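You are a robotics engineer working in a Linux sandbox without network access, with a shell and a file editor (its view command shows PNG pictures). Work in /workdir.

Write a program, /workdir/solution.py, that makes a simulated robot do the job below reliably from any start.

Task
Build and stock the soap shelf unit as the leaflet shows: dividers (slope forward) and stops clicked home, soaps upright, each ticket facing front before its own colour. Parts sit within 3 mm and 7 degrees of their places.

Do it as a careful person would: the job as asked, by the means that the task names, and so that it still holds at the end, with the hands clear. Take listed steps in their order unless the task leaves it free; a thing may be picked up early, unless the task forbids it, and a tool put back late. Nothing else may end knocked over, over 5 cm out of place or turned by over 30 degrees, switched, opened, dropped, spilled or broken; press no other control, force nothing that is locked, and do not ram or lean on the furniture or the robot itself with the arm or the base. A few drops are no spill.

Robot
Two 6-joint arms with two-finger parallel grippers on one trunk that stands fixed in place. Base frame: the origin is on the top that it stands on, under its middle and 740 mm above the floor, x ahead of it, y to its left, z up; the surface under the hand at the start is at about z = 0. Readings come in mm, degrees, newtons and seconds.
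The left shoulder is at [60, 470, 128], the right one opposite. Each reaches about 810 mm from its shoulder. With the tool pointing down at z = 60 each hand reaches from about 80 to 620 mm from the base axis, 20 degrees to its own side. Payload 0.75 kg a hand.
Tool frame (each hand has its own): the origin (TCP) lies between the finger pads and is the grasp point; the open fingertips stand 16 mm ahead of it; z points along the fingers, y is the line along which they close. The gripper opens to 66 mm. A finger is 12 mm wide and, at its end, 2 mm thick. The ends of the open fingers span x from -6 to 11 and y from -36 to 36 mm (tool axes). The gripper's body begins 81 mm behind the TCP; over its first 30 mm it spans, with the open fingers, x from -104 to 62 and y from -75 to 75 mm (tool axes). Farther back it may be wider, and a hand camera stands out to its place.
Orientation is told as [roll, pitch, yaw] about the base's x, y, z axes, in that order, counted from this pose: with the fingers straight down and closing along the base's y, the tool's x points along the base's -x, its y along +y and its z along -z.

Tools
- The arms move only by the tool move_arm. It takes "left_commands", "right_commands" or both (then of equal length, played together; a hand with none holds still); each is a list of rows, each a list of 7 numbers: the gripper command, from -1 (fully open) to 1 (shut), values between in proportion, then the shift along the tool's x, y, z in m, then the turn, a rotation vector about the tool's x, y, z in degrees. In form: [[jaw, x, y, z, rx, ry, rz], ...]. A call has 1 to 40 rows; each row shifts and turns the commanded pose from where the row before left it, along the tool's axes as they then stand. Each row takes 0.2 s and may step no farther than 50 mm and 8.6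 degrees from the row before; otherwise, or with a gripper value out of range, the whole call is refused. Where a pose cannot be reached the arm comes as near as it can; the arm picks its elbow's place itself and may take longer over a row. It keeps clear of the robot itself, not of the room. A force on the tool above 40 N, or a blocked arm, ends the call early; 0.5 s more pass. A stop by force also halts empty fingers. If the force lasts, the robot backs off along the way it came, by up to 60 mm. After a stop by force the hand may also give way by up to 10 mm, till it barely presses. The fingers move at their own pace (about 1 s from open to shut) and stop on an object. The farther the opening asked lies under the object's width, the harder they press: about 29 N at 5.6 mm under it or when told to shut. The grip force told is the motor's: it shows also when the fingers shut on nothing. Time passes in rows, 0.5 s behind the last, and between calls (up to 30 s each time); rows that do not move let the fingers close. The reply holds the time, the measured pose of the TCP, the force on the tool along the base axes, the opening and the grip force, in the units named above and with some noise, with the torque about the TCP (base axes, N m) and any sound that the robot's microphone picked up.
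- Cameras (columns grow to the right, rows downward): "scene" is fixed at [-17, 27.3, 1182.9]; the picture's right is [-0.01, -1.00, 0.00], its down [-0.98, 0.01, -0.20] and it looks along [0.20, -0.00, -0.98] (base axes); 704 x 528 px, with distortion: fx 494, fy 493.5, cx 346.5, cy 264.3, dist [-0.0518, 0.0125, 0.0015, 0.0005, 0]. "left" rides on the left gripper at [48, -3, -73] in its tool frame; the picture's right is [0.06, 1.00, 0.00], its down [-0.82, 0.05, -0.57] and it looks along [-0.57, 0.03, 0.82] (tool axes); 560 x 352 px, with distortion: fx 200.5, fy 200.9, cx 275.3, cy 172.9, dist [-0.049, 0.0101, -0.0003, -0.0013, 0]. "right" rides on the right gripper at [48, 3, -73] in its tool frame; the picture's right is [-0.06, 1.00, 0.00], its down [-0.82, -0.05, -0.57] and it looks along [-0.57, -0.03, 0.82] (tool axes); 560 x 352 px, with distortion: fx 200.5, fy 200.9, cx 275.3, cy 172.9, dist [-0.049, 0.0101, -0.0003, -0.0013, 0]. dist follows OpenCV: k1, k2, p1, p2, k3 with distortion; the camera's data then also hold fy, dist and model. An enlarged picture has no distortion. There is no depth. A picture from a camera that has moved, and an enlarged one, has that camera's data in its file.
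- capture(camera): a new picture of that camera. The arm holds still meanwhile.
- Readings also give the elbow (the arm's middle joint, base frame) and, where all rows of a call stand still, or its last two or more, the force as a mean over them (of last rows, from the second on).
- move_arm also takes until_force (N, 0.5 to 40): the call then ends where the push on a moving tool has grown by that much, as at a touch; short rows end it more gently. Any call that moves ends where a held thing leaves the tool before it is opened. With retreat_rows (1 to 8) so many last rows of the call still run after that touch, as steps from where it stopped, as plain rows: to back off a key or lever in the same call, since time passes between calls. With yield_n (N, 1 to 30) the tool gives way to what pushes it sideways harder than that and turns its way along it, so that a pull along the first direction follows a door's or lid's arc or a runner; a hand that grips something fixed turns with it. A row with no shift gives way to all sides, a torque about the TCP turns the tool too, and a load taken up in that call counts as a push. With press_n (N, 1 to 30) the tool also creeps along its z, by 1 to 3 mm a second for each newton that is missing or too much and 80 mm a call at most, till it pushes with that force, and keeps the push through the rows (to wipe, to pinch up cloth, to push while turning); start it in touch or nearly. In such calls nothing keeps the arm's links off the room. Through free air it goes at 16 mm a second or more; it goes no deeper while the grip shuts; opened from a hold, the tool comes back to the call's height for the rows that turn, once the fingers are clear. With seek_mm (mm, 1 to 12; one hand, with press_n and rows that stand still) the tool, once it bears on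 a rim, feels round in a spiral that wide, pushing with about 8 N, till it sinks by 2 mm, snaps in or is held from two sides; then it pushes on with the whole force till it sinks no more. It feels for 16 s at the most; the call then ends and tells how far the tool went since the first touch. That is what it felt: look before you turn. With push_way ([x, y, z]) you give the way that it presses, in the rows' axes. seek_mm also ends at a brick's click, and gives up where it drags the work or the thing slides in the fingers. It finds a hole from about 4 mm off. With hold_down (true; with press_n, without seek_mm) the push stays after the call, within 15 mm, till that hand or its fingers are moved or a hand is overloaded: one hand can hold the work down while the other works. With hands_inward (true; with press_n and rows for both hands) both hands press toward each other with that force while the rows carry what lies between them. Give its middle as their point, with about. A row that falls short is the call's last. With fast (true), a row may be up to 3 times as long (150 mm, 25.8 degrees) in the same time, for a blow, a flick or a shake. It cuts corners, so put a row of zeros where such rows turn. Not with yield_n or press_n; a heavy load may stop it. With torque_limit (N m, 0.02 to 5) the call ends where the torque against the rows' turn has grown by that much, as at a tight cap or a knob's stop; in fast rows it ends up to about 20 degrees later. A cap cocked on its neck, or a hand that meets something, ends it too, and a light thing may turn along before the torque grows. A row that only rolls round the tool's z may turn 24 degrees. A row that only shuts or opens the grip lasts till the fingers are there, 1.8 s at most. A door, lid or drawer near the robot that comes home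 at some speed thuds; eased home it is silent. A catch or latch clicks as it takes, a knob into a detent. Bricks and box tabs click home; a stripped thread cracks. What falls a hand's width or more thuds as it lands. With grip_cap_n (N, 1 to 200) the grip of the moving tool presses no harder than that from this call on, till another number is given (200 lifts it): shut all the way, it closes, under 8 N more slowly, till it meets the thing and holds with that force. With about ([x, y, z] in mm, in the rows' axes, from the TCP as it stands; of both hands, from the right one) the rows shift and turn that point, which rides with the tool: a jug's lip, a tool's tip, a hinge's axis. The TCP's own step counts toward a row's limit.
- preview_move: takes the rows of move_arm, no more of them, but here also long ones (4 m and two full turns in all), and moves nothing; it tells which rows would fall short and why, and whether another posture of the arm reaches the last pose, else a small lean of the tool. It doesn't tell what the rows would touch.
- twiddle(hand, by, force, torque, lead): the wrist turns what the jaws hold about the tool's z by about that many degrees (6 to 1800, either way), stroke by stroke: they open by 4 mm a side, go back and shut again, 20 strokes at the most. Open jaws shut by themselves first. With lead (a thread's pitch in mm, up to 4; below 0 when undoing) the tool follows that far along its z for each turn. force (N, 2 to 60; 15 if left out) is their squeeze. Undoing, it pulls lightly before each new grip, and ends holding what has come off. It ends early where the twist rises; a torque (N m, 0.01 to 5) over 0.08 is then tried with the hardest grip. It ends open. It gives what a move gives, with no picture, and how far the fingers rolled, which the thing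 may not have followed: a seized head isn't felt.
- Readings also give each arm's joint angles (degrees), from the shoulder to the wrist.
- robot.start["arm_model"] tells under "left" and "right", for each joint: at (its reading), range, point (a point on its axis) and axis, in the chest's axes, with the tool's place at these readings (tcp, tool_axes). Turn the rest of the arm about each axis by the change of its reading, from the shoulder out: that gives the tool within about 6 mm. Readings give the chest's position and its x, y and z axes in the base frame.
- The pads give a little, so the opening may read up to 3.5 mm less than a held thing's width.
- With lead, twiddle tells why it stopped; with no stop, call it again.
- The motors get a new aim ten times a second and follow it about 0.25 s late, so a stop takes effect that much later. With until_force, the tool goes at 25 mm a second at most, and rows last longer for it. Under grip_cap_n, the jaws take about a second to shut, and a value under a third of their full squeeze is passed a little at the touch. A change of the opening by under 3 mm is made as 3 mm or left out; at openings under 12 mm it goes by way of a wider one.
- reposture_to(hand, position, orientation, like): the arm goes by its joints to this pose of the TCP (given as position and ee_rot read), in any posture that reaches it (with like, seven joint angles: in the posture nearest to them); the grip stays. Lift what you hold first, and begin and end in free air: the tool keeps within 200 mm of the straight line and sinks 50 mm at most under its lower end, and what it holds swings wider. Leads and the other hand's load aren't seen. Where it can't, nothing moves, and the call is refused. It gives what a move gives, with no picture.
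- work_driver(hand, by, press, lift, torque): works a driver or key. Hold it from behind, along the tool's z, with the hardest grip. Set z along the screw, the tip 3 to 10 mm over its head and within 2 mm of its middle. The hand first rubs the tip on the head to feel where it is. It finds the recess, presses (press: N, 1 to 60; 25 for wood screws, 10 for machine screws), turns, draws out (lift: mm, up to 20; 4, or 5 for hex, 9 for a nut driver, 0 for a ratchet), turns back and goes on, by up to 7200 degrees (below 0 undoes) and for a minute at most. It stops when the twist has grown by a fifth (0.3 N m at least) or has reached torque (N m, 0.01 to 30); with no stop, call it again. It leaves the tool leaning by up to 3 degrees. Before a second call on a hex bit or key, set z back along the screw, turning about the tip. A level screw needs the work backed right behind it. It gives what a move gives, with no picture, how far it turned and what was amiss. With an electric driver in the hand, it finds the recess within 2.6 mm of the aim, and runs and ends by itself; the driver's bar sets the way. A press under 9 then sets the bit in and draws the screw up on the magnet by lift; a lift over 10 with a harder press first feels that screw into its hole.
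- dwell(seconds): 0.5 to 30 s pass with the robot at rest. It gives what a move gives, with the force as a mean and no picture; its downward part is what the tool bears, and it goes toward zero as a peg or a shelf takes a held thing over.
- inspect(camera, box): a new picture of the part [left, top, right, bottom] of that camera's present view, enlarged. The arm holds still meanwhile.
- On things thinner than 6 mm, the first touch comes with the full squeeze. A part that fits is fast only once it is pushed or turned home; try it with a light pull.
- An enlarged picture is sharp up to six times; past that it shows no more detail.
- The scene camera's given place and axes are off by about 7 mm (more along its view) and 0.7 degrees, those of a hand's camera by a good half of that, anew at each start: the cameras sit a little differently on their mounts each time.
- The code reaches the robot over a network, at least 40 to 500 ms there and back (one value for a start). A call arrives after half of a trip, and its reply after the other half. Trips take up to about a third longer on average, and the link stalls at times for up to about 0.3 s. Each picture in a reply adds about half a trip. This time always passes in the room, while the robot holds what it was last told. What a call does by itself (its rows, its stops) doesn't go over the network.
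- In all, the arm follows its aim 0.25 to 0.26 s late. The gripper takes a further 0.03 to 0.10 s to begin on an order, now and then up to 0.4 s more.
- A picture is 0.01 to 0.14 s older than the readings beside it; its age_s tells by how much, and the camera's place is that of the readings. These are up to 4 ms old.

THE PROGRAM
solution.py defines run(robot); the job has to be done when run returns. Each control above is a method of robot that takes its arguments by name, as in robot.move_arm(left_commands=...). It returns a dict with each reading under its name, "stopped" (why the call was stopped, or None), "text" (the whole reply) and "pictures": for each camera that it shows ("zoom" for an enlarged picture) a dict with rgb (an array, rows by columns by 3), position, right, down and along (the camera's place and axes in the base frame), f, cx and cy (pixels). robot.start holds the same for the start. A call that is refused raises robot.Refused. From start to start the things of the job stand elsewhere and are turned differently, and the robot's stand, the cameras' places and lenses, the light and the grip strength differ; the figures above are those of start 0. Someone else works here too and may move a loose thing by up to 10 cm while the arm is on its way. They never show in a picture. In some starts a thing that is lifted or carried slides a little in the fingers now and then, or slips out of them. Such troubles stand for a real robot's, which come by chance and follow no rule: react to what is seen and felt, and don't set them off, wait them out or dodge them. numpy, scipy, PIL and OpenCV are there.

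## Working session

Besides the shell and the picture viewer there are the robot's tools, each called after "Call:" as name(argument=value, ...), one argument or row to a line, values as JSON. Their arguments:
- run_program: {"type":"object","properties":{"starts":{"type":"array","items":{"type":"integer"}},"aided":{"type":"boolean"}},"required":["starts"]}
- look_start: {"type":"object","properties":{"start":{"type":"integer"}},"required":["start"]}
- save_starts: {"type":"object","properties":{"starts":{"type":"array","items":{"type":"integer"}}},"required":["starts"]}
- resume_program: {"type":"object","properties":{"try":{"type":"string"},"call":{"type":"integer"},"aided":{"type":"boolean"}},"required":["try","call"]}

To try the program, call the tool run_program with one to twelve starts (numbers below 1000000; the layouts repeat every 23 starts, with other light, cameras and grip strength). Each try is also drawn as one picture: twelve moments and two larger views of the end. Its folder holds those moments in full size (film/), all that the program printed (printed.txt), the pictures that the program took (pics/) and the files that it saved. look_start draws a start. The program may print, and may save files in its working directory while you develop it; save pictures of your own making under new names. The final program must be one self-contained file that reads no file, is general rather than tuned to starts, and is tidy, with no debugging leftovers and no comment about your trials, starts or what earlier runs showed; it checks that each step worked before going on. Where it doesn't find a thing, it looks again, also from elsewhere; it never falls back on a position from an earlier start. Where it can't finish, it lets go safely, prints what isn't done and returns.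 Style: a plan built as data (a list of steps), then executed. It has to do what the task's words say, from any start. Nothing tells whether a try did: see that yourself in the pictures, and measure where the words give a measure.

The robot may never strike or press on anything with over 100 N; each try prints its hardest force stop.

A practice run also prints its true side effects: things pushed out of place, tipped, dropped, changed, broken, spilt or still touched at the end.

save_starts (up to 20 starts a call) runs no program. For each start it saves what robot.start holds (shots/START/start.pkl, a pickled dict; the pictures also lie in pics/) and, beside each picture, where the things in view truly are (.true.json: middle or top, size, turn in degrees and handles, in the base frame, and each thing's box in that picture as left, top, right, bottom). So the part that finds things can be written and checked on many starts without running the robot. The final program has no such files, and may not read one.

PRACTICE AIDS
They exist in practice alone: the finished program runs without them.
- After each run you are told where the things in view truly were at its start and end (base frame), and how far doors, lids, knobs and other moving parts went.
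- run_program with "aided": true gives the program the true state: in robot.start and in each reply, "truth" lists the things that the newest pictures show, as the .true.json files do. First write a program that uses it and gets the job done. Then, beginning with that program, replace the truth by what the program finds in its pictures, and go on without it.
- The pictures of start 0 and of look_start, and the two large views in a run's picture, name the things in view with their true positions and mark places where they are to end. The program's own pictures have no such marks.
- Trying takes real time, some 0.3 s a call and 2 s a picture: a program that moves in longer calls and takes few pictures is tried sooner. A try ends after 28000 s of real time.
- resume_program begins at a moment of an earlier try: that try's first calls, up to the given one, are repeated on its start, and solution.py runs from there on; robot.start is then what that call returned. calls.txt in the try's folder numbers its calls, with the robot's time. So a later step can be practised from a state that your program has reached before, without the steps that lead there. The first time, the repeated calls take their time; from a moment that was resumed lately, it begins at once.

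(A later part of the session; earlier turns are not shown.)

```bash
cd /workdir; cat src/d_fitting.py src/e_survey.py src/f_finding.py
```

```text
# ---------------------------------------------------------------- fitting shapes to a picture

@dataclass
class Edges:
    """Points on a model's edges that a picture should show; a contrast of zero means either way."""
    points: np.ndarray
    ways: np.ndarray
    lines: np.ndarray
    contrast: np.ndarray
    outline: np.ndarray


@dataclass
class Fit:
    """A model's frame in the camera, what the picture tells of it, and how many of its edge points were seen:
    their number, their share, and their share among those that would move if the frame were wrong."""
    pose: np.ndarray
    information: np.ndarray
    seen: int = 0
    share: float = 0.0
    proof: float = 0.0


def normals_of(picture, pose, points, ways):
    pixels = picture.project(apply(pose, points))
    along = unit(picture.project(apply(pose, points + 0.2 * ways)) - pixels)
    return pixels, np.stack([-along[:, 1], along[:, 0]], 1)


def visible_edges(picture, pose, model, scenery, screens):
    """The model's edge points in view. Scenery (model's frame) and screens (camera's) only hide."""
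    points = np.concatenate([apply(t, solid.points) for solid, t in model])
    ways = np.concatenate([solid.ways @ t[:3, :3].T for solid, t in model])
    lines = np.concatenate([solid.lines + 200 * i for i, (solid, _) in enumerate(model)])
    seen = apply(pose, points)
    pixels, normals = normals_of(picture, pose, points, ways)
    keep = (seen[:, 2] > 20) & picture.holds(pixels, 4) & (np.abs(np.sum(unit(seen) * (ways @ pose[:3, :3].T), 1)) < 0.97)
    points, ways, lines, seen, pixels, normals = (a[keep] for a in (points, ways, lines, seen, pixels, normals))
    bodies = moved(pose, model + scenery) + screens
    distance = np.linalg.norm(seen, axis=1)
    keep = cast(unit(seen), bodies)[0] > distance - 0.3
    points, ways, lines, seen, pixels, normals = (a[keep] for a in (points, ways, lines, seen, pixels, normals))
    side = normals * (0.25 * picture.focal[0] / seen[:, 2])[:, None]
    (one, ahead), (other, behind) = (cast(unit(picture.rays(pixels + s)), bodies) for s in (side, -side))
    outline = np.maximum(one, other) > np.minimum(one, other) + 4
    keep = (ahead != behind) & (np.maximum(ahead, behind) < TONE_INDEX["unsure"])
    return Edges(points[keep], ways[keep], lines[keep], CONTRASTS[ahead, behind][keep], outline[keep])


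def edge_responses(picture, pose, edges, reach):
    """For each point, how well the picture shows its edge at offsets along its normal."""
    pixels, normals = normals_of(picture, pose, edges.points, edges.ways)
    offsets = np.arange(-math.ceil(reach) - 1.5, math.ceil(reach) + 1.6, 0.5)
    spots = pixels[:, None] + normals[:, None] * offsets[:, None]
    along = np.stack([normals[:, 1], -normals[:, 0]], 1)[:, None]
    profile = sum(picture.sample(spots + k * along) for k in (-1, 0, 1)) / 3
    profile = (profile[:, :-2] + profile[:, 1:-1] + profile[:, 2:]) / 3
    ahead, behind = profile[:, 4:], profile[:, :-4]
    light = cv2.blur(profile[..., 0], (31, 1), borderType=cv2.BORDER_REPLICATE)
    rise = (ahead - behind) / (light[:, 2:-2, None] + 3)
    rise = np.where(edges.contrast.any(1)[:, None], np.einsum("noc,nc->no", rise, edges.contrast),
                    np.linalg.norm(rise, axis=2))
    return pixels, normals, offsets[3:-3], rise * picture.holds(spots[:, 3:-3], 1.5)


def edge_peaks(offsets, rise, reach):
    """Offset and strength of the best edge on each normal; near ones count for more."""
    peak = (rise[:, 1:-1] >= rise[:, :-2]) & (rise[:, 1:-1] > rise[:, 2:])
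    worth = np.sqrt(np.clip(rise[:, 1:-1], 0, 0.6)) * peak * np.exp(-0.5 * (offsets[1:-1] / reach) ** 2)
    best, row = worth.argmax(1), np.arange(len(rise))
    before, at, after = rise[row, best], rise[row, best + 1], rise[row, best + 2]
    fine = 0.25 * (before - after) / np.minimum(before - 2 * at + after, -1e-6)
    return offsets[best + 1] + np.clip(fine, -0.25, 0.25), np.where(worth[row, best] > 0, at, 0.0)


def edge_slopes(picture, pose, points, normals):
    """Pixels that each point moves along its normal per mm and degree of the model."""
    seen = apply(pose, points)
    pixels = picture.project(seen)
    slope = np.stack([np.sum((picture.project(seen + 0.01 * pose[:3, i]) - pixels) * normals, 1) for i in range(3)], 1) * 100
    return np.hstack([slope, np.radians(np.cross(points, slope))])


def line_shares(edges):
    """The points of one edge err together, so a long edge counts for less than its length."""
    return 1 / (1 + np.bincount(edges.lines)[edges.lines] / 4)


def search_edges(picture, pose, edges, doubt):
    """The frame, among those that the doubt allows along its three loosest ways, in which most edges are shown."""
    if len(edges.points) < 6:
        return pose
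    shares, root = line_shares(edges) * np.where(edges.outline, 1, 0.25), np.linalg.cholesky(doubt)
    slopes = edge_slopes(picture, pose, edges.points, normals_of(picture, pose, edges.points, edges.ways)[1])
    ways = root @ np.linalg.svd(slopes @ root * np.sqrt(shares)[:, None], full_matrices=False)[2][:3].T
    moves = slopes @ ways
    widest = 2.5 * np.abs(moves).max(0)
    counts = np.clip(widest / 1.2, 1, 13).astype(int)
    trials = np.stack(np.meshgrid(*(np.linspace(-2.5, 2.5, 2 * count + 1) for count in counts)), -1).reshape(-1, 3)
    _, _, offsets, rise = edge_responses(picture, pose, edges, min(widest.sum(), 90))
    worth = np.sqrt(np.clip(rise - 0.03, 0, 0.5)).astype(np.float32)
    worth = cv2.dilate(worth, np.ones((1, 2 * int((widest / counts).max() / 1.5) + 1))) * (shares / shares.sum())[:, None]
    scores = -0.004 * np.sum(trials ** 2, 1)
    for row, move in zip(worth, moves):
        scores += row.take(np.rint(2 * (trials @ move - offsets[0])).astype(int), mode="clip")
    return pose @ twist(ways @ trials[np.argmax(scores)])


def fit_edges(picture, guess, doubt, model, scenery=(), screens=(), reaches=(4, 3, 2, 1.5), start=None):
    """Fit a model's frame in the camera to the picture; doubt is the covariance of the guess."""
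    pose, prior = start, np.linalg.inv(doubt)
    if start is None:
        pose = search_edges(picture, guess, visible_edges(picture, guess, model, list(scenery), list(screens)), doubt)
        reaches = np.multiply(reaches, max(1.0, picture.focal[0] / np.linalg.norm(guess[:3, 3]) / 2.5))
    for round_, reach in enumerate(reaches):
        if round_ % 2 == 0:
            edges = visible_edges(picture, pose, model, list(scenery), list(screens))
        if len(edges.points) < 6:
            return Fit(guess, np.zeros((6, 6)))
        pixels, normals, offsets, rise = edge_responses(picture, pose, edges, reach)
        found, strength = edge_peaks(offsets, rise, reach)
        slopes = edge_slopes(picture, pose, edges.points, normals)
        blur = 0.25 + 0.1 * picture.focal[0] / apply(pose, edges.points)[:, 2]
        trust = np.clip((strength - 0.04) / 0.2, 0, 1) / blur ** 2 * line_shares(edges)
        off, step = untwist(inverse(guess) @ pose), np.zeros(6)
        for scale in (reach, reach, reach / 1.5, reach / 2, reach / 2):
            miss = found - slopes @ step
            weight = trust / (1 + (miss / (scale * np.maximum(blur / 0.5, 1))) ** 2) ** 2
            information = slopes.T @ (slopes * weight[:, None])
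            step = np.linalg.solve(information + prior, slopes.T @ (weight * found) - prior @ off)
        pose = pose @ twist(step)
        good = (np.abs(found - slopes @ step) < 2.5 * blur) & (strength > 0.08)
    plain = 0.2 + edges.contrast.any(1)
    telling = plain * line_shares(edges) * np.sqrt(np.sum(slopes @ doubt * slopes, 1))
    return Fit(pose, information, int(good.sum()), np.average(good, weights=plain), np.average(good, weights=telling))


def reaches_for(picture, guess, doubt):
    """How many pixels to search on each side of an edge, round by round."""
    reach = np.clip(3 * math.sqrt(np.trace(doubt[:3, :3])) * picture.focal[0] / np.linalg.norm(guess[:3, 3]), 4, 20)
    return (reach, reach, reach / 1.5, reach / 2, 3, 2, 1.5, 1.5) if reach > 5 else (4, 3, 2, 1.5)


def spread(shift, angle):
    """Covariance of a frame from the spreads of its three shifts and three turns."""
    return np.diag(np.r_[np.broadcast_to(shift, 3), np.broadcast_to(angle, 3)].astype(float) ** 2)


def adjoint(t):
    """Matrix that carries a small motion (mm, degrees) of frame t into the frame that t is given in."""
    r = t[:3, :3]
    return np.block([[r, np.radians(np.cross(t[:3, 3], r.T).T)], [np.zeros((3, 3)), r]])


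def carried(doubt, t):
    a = adjoint(t)
    return a @ doubt @ a.T
# ---------------------------------------------------------------- calibration of arms and cameras

SIDES = ("left", "right")


def tool_reading(reply, side):
    rotation = Rotation.from_euler("xyz", reply[side + "_ee_rot"], degrees=True).as_matrix()
    return frame(reply[side + "_position"], rotation @ DOWN)


def gravity_torques(shoulder, q):
    """Rough load on each joint from the arm's own weight, in N m."""
    tool, points, axes = chain(shoulder, q)
    masses = ((1, (points[1] + points[2]) / 2, 0.8), (2, 0.6 * points[2] + 0.4 * points[3], 0.8),
              (5, points[4] + 70 * tool[:3, 2], 1.0))
    torques = np.zeros(6)
    for last, centre, kilograms in masses:
        lever = (centre - points) / 1000
        torques[:last + 1] += (9.81 * kilograms * (axes[:, 1] * lever[:, 0] - axes[:, 0] * lever[:, 1]))[:last + 1]
    return torques


class Survey:
    """Joint offsets, camera mounts and fixture frames, estimated together from all fits so far."""

    ARM_SPREAD = [1.5, 1.5, 1.5, 4, 3, 3] + [1e-3, 0.1, 0.15, 0.3, 0.3, 1e-3] + [3, 3, 4, 0.4, 0.4, 0.4]
    UNMODELLED = spread(0.3, 0.1)
    FIRST = {"left": 0, "right": 18, "scene": 36, "base": 42, "rack": 45}

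    def __init__(self, start):
        chest = np.array(start["chest position"], float)
        self.shoulders = {side: chest + start["arm_model"][side]["point"][1] for side in SIDES}
        self.mounts = {side: inverse(tool_reading(start, side)) @ Picture(start["pictures"][side]).pose for side in SIDES}
        self.doubt = np.diag(np.square(2 * self.ARM_SPREAD + [6, 6, 9, 0.6, 0.6, 0.6] + 6 * [1]))
        self.values = np.zeros(len(self.doubt))
        self.fixtures = set()
        self.fold()

    def fold(self):
        """Let the estimate as it stands replace the sightings behind it."""
        self.anchor, self.firmness, self.sightings = self.values.copy(), np.linalg.inv(self.doubt), []

    def loosen(self, name, shift, angle):
        """Allow for a fixture having moved."""
        own = self.FIRST[name] + np.arange(3)
        self.doubt[own, own] += np.square([shift, shift, angle])
        self.fold()

    def set_fixture(self, name, pose):
        self.fixtures.add(name)
        self.values[self.FIRST[name]:][:3] = pose[0, 3], pose[1, 3], yaw_of(pose)
        self.loosen(name, 25.0, 4.0)

    def fixture(self, name):
        return flat(*self.values[self.FIRST[name]:][:3])

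    def true_joints(self, side, q):
        own = self.values[self.FIRST[side]:]
        return q + own[:6] + own[6:12] * gravity_torques(self.shoulders[side], q)

    def tool(self, side, q):
        """Where the tool truly is when the joints read q."""
        return chain(self.shoulders[side], self.true_joints(side, q))[0]

    def joints(self, side, tool):
        """The joint readings at which the tool truly is at this frame."""
        true = joints_for(self.shoulders[side], tool)
        return 2 * true - self.true_joints(side, true)

    def mount(self, side):
        first = self.FIRST[side]
        return self.mounts[side] @ twist(self.values[first + 12:first + 18])

    def stance(self, camera, picture):
        """What the readings say of a picture's camera: its frame, or its arm's joints and their loads."""
        if camera == "scene":
            return picture.pose
        q = joints_for(self.shoulders[camera], picture.pose @ inverse(self.mounts[camera]))
        return q, gravity_torques(self.shoulders[camera], q)

    def viewpoint(self, camera, stance):
        """A camera's true frame, and how each estimated value moves it."""
        first, slopes = self.FIRST[camera], np.zeros((6, len(self.values)))
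        if camera == "scene":
            pose = stance @ twist(self.values[first:first + 6])
            slopes[:, first:first + 6] = adjoint(pose)
            return pose, slopes
        q, load = stance
        own = self.values[first:]
        tool, points, axes = chain(self.shoulders[camera], q + own[:6] + own[6:12] * load)
        pose = tool @ self.mount(camera)
        screws = np.vstack([np.radians(np.cross(points, axes)).T, axes.T])
        slopes[:, first:first + 18] = np.hstack([screws, screws * load, adjoint(pose)])
        return pose, slopes

    def camera(self, camera, picture):
        return self.viewpoint(camera, self.stance(camera, picture))[0]

    def expected(self, camera, stance, name):
        """The frame of a fixture (or of the fingers) in the camera, and its slopes."""
        if name == "fingers":
            first, slopes = self.FIRST[camera], np.zeros((6, len(self.values)))
            slopes[:, first + 12:first + 18] = -adjoint(self.mount(camera))
            return inverse(self.mount(camera)), slopes
        pose, slopes = self.viewpoint(camera, stance)
        standing, first = self.fixture(name), self.FIRST[name]
        slopes = -adjoint(inverse(standing)) @ slopes
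        slopes[:2, first:first + 2], slopes[5, first + 2] = standing[:2, :2].T, 1
        return inverse(pose) @ standing, slopes

    def predict(self, camera, picture, name):
        """The frame in the camera at which to look for a fixture (or the fingers), and its doubt."""
        pose, slopes = self.expected(camera, self.stance(camera, picture), name)
        return pose, slopes @ self.doubt @ slopes.T + self.UNMODELLED

    def add(self, camera, picture, name, fit):
        if len(self.sightings) >= 20:
            self.fold()
        floor = spread(0.15, 0.2) if name == "fingers" else self.UNMODELLED
        weight = np.linalg.solve(np.eye(6) + fit.information @ floor / 2, fit.information / 2)
        self.sightings.append((camera, self.stance(camera, picture), name, inverse(fit.pose), weight))
        self.solve(robust=False)
        self.solve(robust=True)

    def solve(self, robust):
        matrix, pull = self.firmness.copy(), self.firmness @ (self.anchor - self.values)
        for camera, stance, name, seen, weight in self.sightings:
            pose, slopes = self.expected(camera, stance, name)
            miss = untwist(seen @ pose)
            if robust:
                weight = weight / (1 + miss @ weight @ miss / 30)
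            matrix += slopes.T @ weight @ slopes
            pull -= slopes.T @ weight @ miss
        self.doubt = np.linalg.inv(matrix)
        self.values = self.values + self.doubt @ pull
# ---------------------------------------------------------------- finding things roughly

BENCH = Grid((-40, -640), (640, 560), 2.0)


def ramp(values, zero, one):
    return np.clip((values - zero) / (one - zero), 0, 1).astype(np.float32)


def likeness(picture):
    """For each colour, how surely each pixel has it (0 to 1), with the camera's cast taken out."""
    warm, green = (picture.tones[..., i] / (picture.tones[..., 0] + 5) for i in (1, 2))
    grey = (np.abs(warm) < 0.35) & (np.abs(green) < 0.12)
    if grey.mean() > 0.1:
        warm, green = warm - np.median(warm[grey]), green - np.median(green[grey])
    level = 1 - ramp(np.abs(green), 0.1, 0.2)
    return {"green": ramp(green - 0.3 * np.abs(warm), 0.05, 0.2), "pink": ramp(-green - 0.12 * np.abs(warm), 0.04, 0.14),
            "orange": ramp(warm, 0.3, 0.6) * level, "wood": ramp(warm, 0.15, 0.35) * level}


def contrast_pattern(inside, around):
    return inside / inside.sum() - around / around.sum()


def slot_pattern(x, y):
    slots = np.any([(abs(x - a) < w + 0.5) & (abs(y - b) < n + 0.5) for a, b, w, n in BASE.slots], 0)
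    return contrast_pattern(slots, (abs(x) < 70) & (abs(y) < 110) & ~slots)


def board_pattern(x, y):
    (x0, y0), (x1, y1) = RACK.corners.min(0)[:2], RACK.corners.max(0)[:2]
    outside = np.maximum(np.maximum(x0 - x, x - x1), np.maximum(y0 - y, y - y1))
    return contrast_pattern((outside < 0) & (outside > -25), (outside > 0) & (outside < 20))


def find_base(picture, camera, grid, yaws, within=np.inf, screens=()):
    """Score and frame of the base's pattern of dark slots."""
    light, covered = from_above(picture, camera, grid, DECK, picture.tones[..., 0])
    rays = unit(apply(inverse(camera), grid.points(DECK))).reshape(-1, 3)
    covered &= np.isinf(cast(rays, screens)[0]).reshape(covered.shape)
    light = np.log(np.where(covered, light, np.median(light))).astype(np.float32)
    dark = np.clip(cv2.morphologyEx(light, cv2.MORPH_BLACKHAT, np.ones((7, 7))), 0, 0.6)
    return best_match(dark * covered, grid, slot_pattern, yaws, 135, within)


def find_rack(picture, camera, passed=()):
    """Score and frame of a wooden board of the rack's size, away from the frames already passed over."""
    grid = Grid(BENCH.low, BENCH.high, 4.0)
    wood, covered = from_above(picture, camera, grid, RACK_TOP, likeness(picture)["wood"])
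    for pose in passed:
        covered &= RACK.depth(apply(inverse(pose), grid.points(RACK_TOP / 2))) > 10
    return best_match(wood * covered, grid, board_pattern, np.arange(-30, 31, 2), 300)


def outline(picture, pose, solid):
    """Corner pixels of a convex body's outline; pose is its frame in the camera."""
    return cv2.convexHull(picture.project(apply(pose, solid.corners)).astype(np.float32))[:, 0]


def filled(polygon, size):
    mask = np.zeros(size[::-1], np.uint8)
    return cv2.fillConvexPoly(mask, np.round(polygon * 16).astype(np.int32), 1, shift=4).astype(np.float32)


def point_at(picture, camera, pixel, z):
    """The point at height z that a pixel shows."""
    ray = camera[:3, :3] @ picture.rays(pixel)
    return camera[:3, 3] + ray * (z - camera[2, 3]) / min(ray[2], -1e-3)


def match_outline(picture, camera, image, pixel, solid, rests):
    """Gain, fill and frame of the rest, near a pixel, in which a body's outline covers most of an image."""
    best = (-np.inf, 0.0, None)
    for rest in rests:
        centre = apply(rest, solid.corners).mean(0)
        pose = shifted(rest, point_at(picture, camera, pixel, centre[2]) - centre)
        polygon = outline(picture, inverse(camera) @ pose, solid)
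        corner, size = np.floor(polygon.min(0)), np.ceil(np.ptp(polygon, axis=0)).astype(int) + 2
        if size.max() > picture.size.max():
            continue
        pattern, room = filled(polygon - corner, size), int(size.max() * 0.5)
        window = cv2.warpAffine(2 * image - 1, np.c_[np.eye(2), room - corner], tuple(size + 2 * room), borderValue=-0.3)
        _, gain, _, spot = cv2.minMaxLoc(cv2.matchTemplate(window, pattern, cv2.TM_CCORR))
        if gain > best[0]:
            place = point_at(picture, camera, pixel + np.subtract(spot, room), centre[2])
            best = (gain, (gain / pattern.sum() + 1) / 2, shifted(rest, place - centre))
    return best


def find_coloured(picture, camera, image, solid, rests, most=8):
    """Frames at which a body's outline is filled with a colour and stands free of it."""
    image, untried, found = image.copy(), image.copy(), []
    for _ in range(most):
        _, strength, _, pixel = cv2.minMaxLoc(cv2.blur(untried, (9, 9)))
        if strength < 0.55:
            break
        _, fill, pose = match_outline(picture, camera, image, np.array(pixel, float), solid, rests)
        if pose is not None:
            middle = picture.project(apply(inverse(camera) @ pose, solid.corners.mean(0)))
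            _, fill, pose = match_outline(picture, camera, image, middle, solid, rests)
        cv2.circle(untried, pixel, 8, 0, -1)
        if pose is None:
            continue
        polygon = outline(picture, inverse(camera) @ pose, solid)
        inside, near, far = (filled(polygon.mean(0) + (polygon - polygon.mean(0)) * k, picture.size) for k in (1, 1.2, 1.6))
        untried *= 1 - near
        if fill > 0.62 and np.sum(image * (far - near)) < 0.4 * np.sum(far - near):
            found.append((fill, pose))
            image *= 1 - inside
    return found
```

```bash
cd /workdir; cat src/g_arm.py src/h_room.py
```

```text
# ---------------------------------------------------------------- moving one arm

WIDEST = 66.0
UP = np.array([0.0, 0.0, 1.0])


class Trouble(Exception):
    """Something did not come out as planned."""


def tool_at(position, yaw=0.0, tilt=0.0):
    """A tool frame pointing down; a tilt leans the wrist toward the hand camera's side."""
    return frame(position, turn(2, yaw) @ turn(1, -tilt) @ DOWN)


def raised(t, height):
    return shifted(t, height * UP)


class Arm:
    """One arm, led ahead of its wanted joint angles by as much as friction holds each joint back."""

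    # Each joint's lead in degrees: for its way, for its way times its load, for its load, and a constant.
    LEADS = np.array([[0.14, 0, 0, 0], [0.6, 0.05, -0.15, -0.25], [0.42, 0, -0.08, 0],
                      [0.15, 0, -0.55, 0], [0.2, 0.05, -0.5, 0], [0.23, 0, 0, 0]])
    LEAD_SPREAD = np.array([[0.03, 0, 0, 0.03], [0.12, 0.02, 0.03, 0.15], [0.07, 0.01, 0.03, 0.15],
                            [0.03, 0.05, 0.15, 0.04], [0.04, 0.08, 0.15, 0.05], [0.04, 0, 0, 0.04]])
    LEAD_DRIFT = np.array([0.02, 0.06, 0.06, 0.02, 0.04, 0.02])
    SCATTER = np.array([0.1, 0.17, 0.17, 0.12, 0.15, 0.15])
    STIFFNESS = np.array([0.75, 4.2, 5.8, 1.3, 1.3, 0.18])
    CHOICES = [np.flatnonzero([number >> joint & 1 for joint in range(6)]) for number in range(1, 64)]
    LONGEST = 598.0

    def __init__(self, robot, survey, side):
        self.robot, self.survey, self.side = robot, survey, side
        self.shoulder = survey.shoulders[side]
        self.outward = 1 if side == "left" else -1
        self.sounds = []
        self.read(robot.start)
        self.aim, self.opening = self.q.copy(), WIDEST
        self.leads, self.lead_doubt = self.LEADS.copy(), np.array([np.diag(row ** 2) for row in self.LEAD_SPREAD])
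        self.load = self.grip = None
        self.parked = self.aim_known = False

    def read(self, reply):
        self.reply = reply
        self.width = reply[self.side + "_gripper_width"]
        self.q = joints_for(self.shoulder, tool_reading(reply, self.side))

    @property
    def tool(self):
        return self.survey.tool(self.side, self.q)

    @property
    def point(self):
        """The point of the tool that matters: the foot of what it holds, or else the pads."""
        return PINCH if self.load is None else self.load.pose[:3, 3]

    def span(self, tool):
        return np.linalg.norm(tool[:3, 3] - HAND * tool[:3, 2] - self.shoulder)

    def joints(self, tool):
        """Joint readings for a tool frame, leaned outward about the point as far as the arm's length asks."""
        pivot = frame(apply(tool, self.point))
        axis = unit(np.cross(pivot[:3, 3] - self.shoulder, UP))
        low, high, leaned = 0.0, 70.0, tool
        for _ in range(12 if self.span(tool) > self.LONGEST else 0):
            lean = (low + high) / 2
            leaned = pivot @ twist(np.r_[0, 0, 0, lean * axis]) @ inverse(pivot) @ tool
            low, high = (lean, high) if self.span(leaned) > self.LONGEST else (low, lean)
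        return self.survey.joints(self.side, leaned)

    def lead_terms(self, q, way):
        load, way = gravity_torques(self.shoulder, q), np.broadcast_to(way, 6)
        return np.stack([way, way * np.abs(load), load, np.ones(6)], 1)

    def led(self, q, way):
        """The command under which the joints arrive at q, each moving its way (-1 to 1)."""
        return q + np.sum(self.leads * self.lead_terms(q, way), 1)

    def learn_leads(self, q, way):
        """Improve the leads from how far the joints came to rest off q."""
        self.lead_doubt[:, 3, 3] += self.LEAD_DRIFT ** 2
        for joint, terms in enumerate(self.lead_terms(q, way)):
            if way[joint]:
                doubt = self.lead_doubt[joint]
                gain = doubt @ terms / (terms @ doubt @ terms + 0.2 ** 2)
                self.leads[joint] += gain * np.clip(q[joint] - self.q[joint], -0.7, 0.7)
                doubt -= np.outer(gain, terms @ doubt)

    def line(self, tools, step, start=None):
        """Joint angles along the straight ways through some tool frames."""
        path, start = [], self.tool if start is None else start
        for tool in tools:
            count = int(np.linalg.norm(tool[:3, 3] - start[:3, 3]) / step) + 1
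            path += [self.joints(between(start, tool, (i + 1) / count)) for i in range(count)]
            start = tool
        return path

    def rows(self, aims):
        """The rows that take the command through these joint angles."""
        rows, last = [], self.aim
        for aim in aims:
            for count in itertools.count(1):
                tools = [chain(self.shoulder, last + (aim - last) * i / count)[0] for i in range(count + 1)]
                steps = np.array([untwist(inverse(a) @ b) for a, b in zip(tools, tools[1:])])
                if np.linalg.norm(steps[:, :3], axis=1).max() < 40 and np.linalg.norm(steps[:, 3:], axis=1).max() < 8.4:
                    break
            jaw = 1 - 2 * self.opening / WIDEST
            rows += [[jaw, *(step[:3] / 1000).tolist(), *step[3:].tolist()] for step in steps]
            last = aim
        return rows

    def command(self, aims, **options):
        """Send the command through these joint angles; False if the robot cut the move short."""
        rows, self.parked = self.rows(aims), False
        for first in range(0, len(rows), 40):
            self.read(self.robot.move_arm(**{self.side + "_commands": rows[first:first + 40]}, **options))
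            self.sounds.append(str(self.reply.get("heard", "")))
            if self.reply["stopped"] or "out of reach" in self.reply["text"]:
                self.aim, self.aim_known = self.q.copy(), False
                self.lead_doubt[:, 3, 3] += (5 * self.LEAD_DRIFT) ** 2
                return False
        self.aim = aims[-1]
        return True

    @property
    def clicked(self):
        return any("snap" in words for words in self.sounds)

    def follow(self, path, free=True):
        """Move through joint angles. In free air, learn the leads from where the joints come to rest."""
        aims, last, way = [], self.q, np.zeros(6)
        for q in path:
            moving = np.abs(q - last) > 0.02
            turned = np.where(moving, np.sign(q - last), way)
            if np.any((turned != way)[1:3]):
                aims.append(self.led(last, 0.8 * turned + 0.2 * way))
            last, way = q, turned
            aims.append(self.led(q, way))
        if not self.command(aims + aims[-1:] * (2 if np.abs(last - self.q).max() > 12 else 0)):
            raise Trouble(f"the {self.side} arm was stopped: {self.reply['stopped'] or 'out of reach'}")
        if free:
            self.learn_leads(last, way)

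    def go(self, *tools, step=10.0, free=True):
        self.follow(self.line(tools, step), free)

    def miss(self, tool):
        """Shift of the point and turn, in the robot's axes, still wanting to a tool frame."""
        now = self.tool
        turned = Rotation.from_matrix(tool[:3, :3] @ now[:3, :3].T).as_rotvec(degrees=True)
        return np.r_[apply(tool, self.point) - apply(now, self.point), turned]

    def slopes(self):
        """Shift of the point and turn of the tool for a degree of each joint."""
        tool, points, axes = chain(self.shoulder, self.survey.true_joints(self.side, self.q))
        return np.vstack([np.radians(np.cross(axes, apply(tool, self.point) - points)).T, axes.T])

    def correction(self, tool, slack):
        """The small move of as few joints as pays, toward a tool frame."""
        slopes, miss, best = self.slopes() / slack[:, None], self.miss(tool) / slack, (np.inf, None)
        for joints in self.CHOICES:
            step = np.zeros(6)
            step[joints] = np.linalg.lstsq(slopes[:, joints], miss, rcond=None)[0]
            cost = np.sum((slopes @ step - miss) ** 2) + np.sum((slopes[:, joints] * self.SCATTER[joints]) ** 2)
            if cost < best[0]:
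                best = (cost, step)
        return self.q + best[1]

    def settle(self, tool, slack, free=True):
        """Correct until the tool is at a frame, within a slack for each shift and turn that grows with each try."""
        slack = np.array(slack, float)
        for attempt in range(10):
            if np.all(np.abs(self.miss(tool)) < slack * (1 + 0.15 * attempt)):
                break
            self.follow([self.correction(tool, slack)], free)

    def push(self, newtons):
        """Bear straight down on what the point rests on."""
        torques = -newtons * np.degrees(self.slopes()[2]) / 1000
        self.command([self.led(self.q, np.clip(torques, -1, 1)) + torques / self.STIFFNESS] * 2)

    def set_jaw(self, opening, **options):
        """Let the arm rest where it is, and work the fingers until they stand still."""
        self.command([self.led(self.q, 0)])
        self.opening = float(np.clip(opening, 0, WIDEST))
        for _ in range(4):
            width = self.width
            self.command([self.aim] * 2, **options)
            if abs(self.width - width) < 0.4 or abs(self.width - opening) < 0.6:
                break

    def pin_aim(self):
        """Rows are steps from a command that is not told, so give the command once outright."""
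        tool = chain(self.shoulder, self.aim)[0]
        angles = Rotation.from_matrix(tool[:3, :3] @ DOWN).as_euler("xyz", degrees=True)
        with contextlib.suppress(self.robot.Refused):
            self.read(self.robot.reposture_to(hand=self.side, position=tool[:3, 3].tolist(), orientation=angles.tolist()))
            self.leads[:, 3] = self.LEADS[:, 3]
        self.aim_known = True

    def park(self):
        """Draw the hand up and in, then swing it out to its own side."""
        if not self.parked:
            rest = joints_for(self.shoulder, tool_at((300, 520 * self.outward, 260), 10 * self.outward))
            lift = self.line([raised(self.tool, max(0.0, 150 - apply(self.tool, self.point)[2]))], 25)
            self.follow(lift + [np.r_[lift[-1][0], rest[1:5], lift[-1][5]], rest], self.aim_known)
            self.parked = True
        if not self.aim_known:
            self.pin_aim()
# ---------------------------------------------------------------- what stands where

@dataclass(eq=False)
class Part:
    """A part with its holder (a fixture, a hand or the table) and its frame in the holder's."""
    shape: Shape
    holder: str
    pose: np.ndarray
    home: bool = False


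FIXTURES = {"base": BASE, "rack": RACK}
HOLDERS = ("base", "rack", "table")
HERE = np.eye(4)
BACKDROP = (block((-900, 900), (-900, 900), (300, 350), "table", edges=False), HERE)
UPRIGHT = [flat(0, 0, yaw) for yaw in range(0, 180, 10)]


def racked_parts():
    rows = [(DIVIDER, x, 0.0) for x in RACK_DIVIDER_XS]
    rows += [(shape, x, y) for shape, x in ((FRONT_STOP, RACK_FRONT_STOP_X), (BACK_STOP, RACK_BACK_STOP_X)) for y in LANES]
    rows += [(TICKETS[colour], 0.0, y) for colour, y in zip(("orange", "green", "pink"), LANES)]
    return [Part(shape, "rack", flat(x, y, 0, RACK_FLOOR)) for shape, x, y in rows]


def keep_outs(base, rack):
    """Room left to the other kit beside the rack, the leaflet behind the base, the camera's pole and the arms' feet."""
    def space(xs, ys, zs):
        return block(xs, ys, zs, "table", spacing=1e3)

    foot = max(190.0, apply(inverse(base) @ rack, RACK.corners)[:, 0].max() + 15)
    leaflet = wedge("table", (90, (foot + 54, foot + 250), (-230, 230)), (260, (foot + 156, foot + 250), (-230, 230)), spacing=1e3)
    return [(space((-50, 330), (112, 250), (0, 94)), rack), (space((-50, 330), (138, 700), (0, 122)), rack), (leaflet, base),
            (space((-25, 25), (-25, 25), (0, 1200)), HERE), (space((-45, 45), (-45, 45), (0, 25)), HERE)] + [
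            (space((-100, 115), (y - 55, y + 55), (0, 160)), HERE) for y in (-470, 470)]


class Room:
    """The robot's picture of the bench, kept up to date from its cameras."""

    def __init__(self, robot):
        self.robot = robot
        self.survey = Survey(robot.start)
        self.arms = {side: Arm(robot, self.survey, side) for side in SIDES}
        self.parts = racked_parts()
        self.surroundings = []

    def frame_of(self, holder):
        if holder in self.arms:
            return self.arms[holder].tool
        return self.survey.fixture(holder) if holder in FIXTURES else HERE

    def pose_of(self, part):
        return self.frame_of(part.holder) @ part.pose

    def lose(self, part):
        """Forget where a part is."""
        if part.holder in self.arms:
            self.arms[part.holder].load = None
        self.parts.remove(part)

    def bodies_on(self, holder, without=None):
        """A holder's own body and its parts, in the holder's frame."""
        own = [(FIXTURES[holder], HERE)] if holder in FIXTURES else []
        return own + [body for part in self.parts if part.holder == holder and part is not without
                      for body in placed(part.shape, part.pose)]

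    def bodies(self, holders=HOLDERS, without=None):
        return [body for holder in holders if holder in self.survey.fixtures or holder not in FIXTURES
                for body in moved(self.frame_of(holder), self.bodies_on(holder, without))]

    def obstacles(self, without=None):
        return Obstacles(self.bodies(without=without) + self.surroundings)

    def hand_screens(self, camera, without=None):
        """The fingers and what they hold, in their own camera's frame."""
        if camera not in self.arms:
            return []
        bodies = fingers(self.arms[camera].width) + self.bodies_on(camera, without)
        return moved(inverse(self.survey.mount(camera)), bodies)

    def capture(self, camera):
        picture = Picture(self.robot.capture(camera=camera)["pictures"][camera])
        if camera in self.arms:
            self.arms[camera].q = self.survey.stance(camera, picture)[0]
        return picture

    def zoom(self, camera, picture, points, margin=6):
        """An enlarged picture of the points (camera's frame) of a wide one."""
        pixels = picture.project(points)
        low = np.clip(pixels.min(0) - margin, 0, picture.size - 24)
        high = np.clip(pixels.max(0) + margin, low + 24, picture.size)
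        return Picture(self.robot.inspect(camera=camera, box=[int(v) for v in (*low, *high)])["pictures"]["zoom"])

    def zoom_on(self, camera, wide, solid, pose, margin):
        return self.zoom(camera, wide, apply(inverse(self.survey.camera(camera, wide)) @ pose, solid.corners), margin)

    def fit_fixture(self, camera, picture, name, near=None):
        """Fit a fixture with its parts, beginning where it is expected or at a frame in the room."""
        guess, doubt = self.survey.predict(camera, picture, name)
        others = self.bodies([holder for holder in HOLDERS if holder != name])
        scenery = [(TABLE, HERE)] + moved(inverse(self.frame_of(name)), others)
        start = None if near is None else inverse(self.survey.camera(camera, picture)) @ near
        return fit_edges(picture, guess, 4 * doubt, self.bodies_on(name), scenery, self.hand_screens(camera),
                         reaches_for(picture, guess, doubt), start)

    def fit_part(self, camera, picture, part, doubt, pose=None):
        """Fit one part, expected at a frame in the room; the fit's frame is given in the room, too."""
        pose, view = self.pose_of(part) if pose is None else pose, self.survey.camera(camera, picture)
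        scenery = moved(inverse(self.pose_of(part)), [(TABLE, HERE)] + self.bodies(without=part))
        guess = inverse(view) @ pose
        fit = fit_edges(picture, guess, doubt, placed(part.shape, HERE), scenery, self.hand_screens(camera, part))
        return replace(fit, pose=view @ fit.pose)

    def fit_held(self, side, picture, swivel=0.0):
        """Fit the part in a hand, which can slide and swivel between the pads; the frame is given in the tool."""
        arm, mount = self.arms[side], self.survey.mount(side)
        part, view, up = arm.load, self.survey.camera(side, picture), arm.tool[2, :3]
        pinch = inverse(part.pose) @ frame(PINCH, turn(1, math.degrees(math.atan2(up[0], up[2]))))
        pose = inverse(mount) @ part.pose @ pinch @ frame(rotation=turn(1, swivel)) @ inverse(pinch)
        scenery = moved(inverse(view @ pose), [(TABLE, HERE)] + self.bodies())
        screens = moved(inverse(mount), fingers(arm.width, FINGER if part.shape.kind == "soap" else FINGER_SEEN[:1]))

        def fit_within(guess, doubt):
            return fit_edges(picture, guess, carried(doubt, pinch), placed(part.shape, HERE), scenery, screens)

        pose = fit_within(pose, spread((0.05, 0.7, 0.05), (0.3, 0.05, 0.6))).pose
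        kept, slid = (fit_within(pose, spread((1.5, 0.15, 4), (0.1, 2.5, 0.1)) * scale) for scale in (0.03, 1))
        fit = slid if slid.proof > max(kept.proof + 0.2, 0.55) else kept
        return replace(fit, pose=mount @ fit.pose)

    def fit_fingers(self, side, wide):
        """Learn how the camera sits on the hand from the fingertips."""
        model, mount = fingers(self.arms[side].width, FINGER_SEEN), self.survey.mount(side)
        tips = np.concatenate([apply(pose, solid.corners[solid.corners[:, 2] > 0]) for solid, pose in model])
        picture = self.zoom(side, wide, apply(inverse(mount), tips), 40)
        guess, doubt = self.survey.predict(side, picture, "fingers")
        fits = [fit_edges(picture, guess, doubt, model, [BACKDROP], [], (24, 16, 10, 6, 4, 3, 2, 2), guess @ frame((x, y, 0)))
                for x, y in ((0, 0), (4, 0), (-4, 0), (0, 4), (0, -4))]
        fit = max(fits, key=lambda fit: fit.seen)
        if fit.share > 0.6:
            self.survey.add(side, picture, "fingers", fit)
        return fit

    def look(self, side, name):
        """A fixture's frame as this hand's camera sees it now, and the picture."""
        picture = self.capture(side)
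        fit = self.fit_fixture(side, picture, name)
        if fit.share < 0.33:
            raise Trouble(f"the {name} is not where it was")
        self.survey.add(side, picture, name, fit)
        return self.survey.camera(side, picture) @ fit.pose, picture

    def first_look(self, side):
        """Find the base in the picture of a hand camera that is still far off; its lanes look alike."""
        picture = self.capture(side)
        self.fit_fingers(side, picture)
        base = self.survey.fixture("base")
        _, match = find_base(picture, inverse(base) @ self.survey.camera(side, picture), Grid((-140, -180), (140, 180), 2),
                             np.arange(-12, 13, 2), 70, self.hand_screens(side))
        fits = [self.fit_fixture(side, picture, "base", base @ match @ flat(0, y)) for y in LANES]
        fit = max(fits, key=lambda fit: fit.share * fit.seen ** 0.25)
        if fit.share < 0.55:
            raise Trouble(f"the {side} hand's camera does not find the base")
        self.survey.add(side, picture, "base", fit)

    def confirm_fixture(self, wide, name):
        """Whether the scene camera shows a fixture about where it is thought to be."""
        self.survey.loosen(name, 2.0, 0.5)
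        picture = self.zoom_on("scene", wide, FIXTURES[name], self.frame_of(name), 14)
        fit = self.fit_fixture("scene", picture, name)
        if fit.share > 0.4:
            self.survey.add("scene", picture, name, fit)
        return fit.share > 0.4

    def find_fixtures(self):
        """Find the base and the rack from above."""
        wide = self.capture("scene")
        for name in FIXTURES:
            if name in self.survey.fixtures and self.confirm_fixture(wide, name):
                continue
            view = self.survey.camera("scene", wide)
            _, pose = find_base(wide, view, BENCH, np.arange(-20, 21, 2)) if name == "base" else find_rack(wide, view)
            self.survey.set_fixture(name, pose)
            if not self.confirm_fixture(wide, name):
                raise Trouble(f"the {name} was not found")
        self.surroundings = keep_outs(self.frame_of("base"), self.frame_of("rack"))

    def open_table(self, camera, picture):
        """The pixels in which loose things can stand on the table."""
        view, (width, height) = self.survey.camera(camera, picture), picture.size
        rays = picture.rays(np.dstack(np.meshgrid(np.arange(0.0, width, 4), np.arange(0.0, height, 4)))) @ view[:3, :3].T
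        points = view[:3, 3] + rays * ((40 - view[2, 3]) / np.minimum(rays[..., 2:], -1e-3))
        free = (np.abs(points[..., 0] - 260) < 320) & (points[..., 1] > -660)
        free &= apply(inverse(self.frame_of("rack")), points)[..., 1] < 100
        free = cv2.resize(free.astype(np.float32), (width, height))
        for solid, pose in self.bodies(FIXTURES):
            if apply(inverse(view) @ pose, solid.corners)[:, 2].min() > 20:
                free *= 1 - filled(outline(picture, inverse(view) @ pose, solid), picture.size)
        return free

    def find_soaps(self, camera):
        """Bring the soaps on the table up to date from a new picture."""
        wide = self.capture(camera)
        view, like, free = self.survey.camera(camera, wide), likeness(wide), self.open_table(camera, wide)
        for colour, shape in SOAPS.items():
            unseen = [part for part in self.parts if part.shape is shape and part.holder == "table"]
            new = []
            for _, pose in find_coloured(wide, view, like[colour] * free, shape.solids[0], UPRIGHT):
                same = [part for part in unseen if distance(part.pose, pose) < 12 and abs(wrap(yaw_of(part.pose) - yaw_of(pose), 180)) < 25]
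                if same:
                    unseen.remove(same[0])
                    continue
                part = Part(shape, "table", pose)
                picture = self.zoom_on(camera, wide, shape.solids[0], pose, 50) if camera == "scene" else wide
                fit = self.fit_part(camera, picture, part, spread((8, 8, 3), (0.3, 0.3, 12)))
                if fit.share > 0.4:
                    new.append(Part(shape, "table", levelled(fit.pose)))
            for part in new:
                if sum(other.shape is shape for other in self.parts) >= 2 and unseen:
                    self.parts.remove(unseen.pop(int(np.argmin([distance(part.pose, other.pose) for other in unseen]))))
                self.parts.append(part)
```

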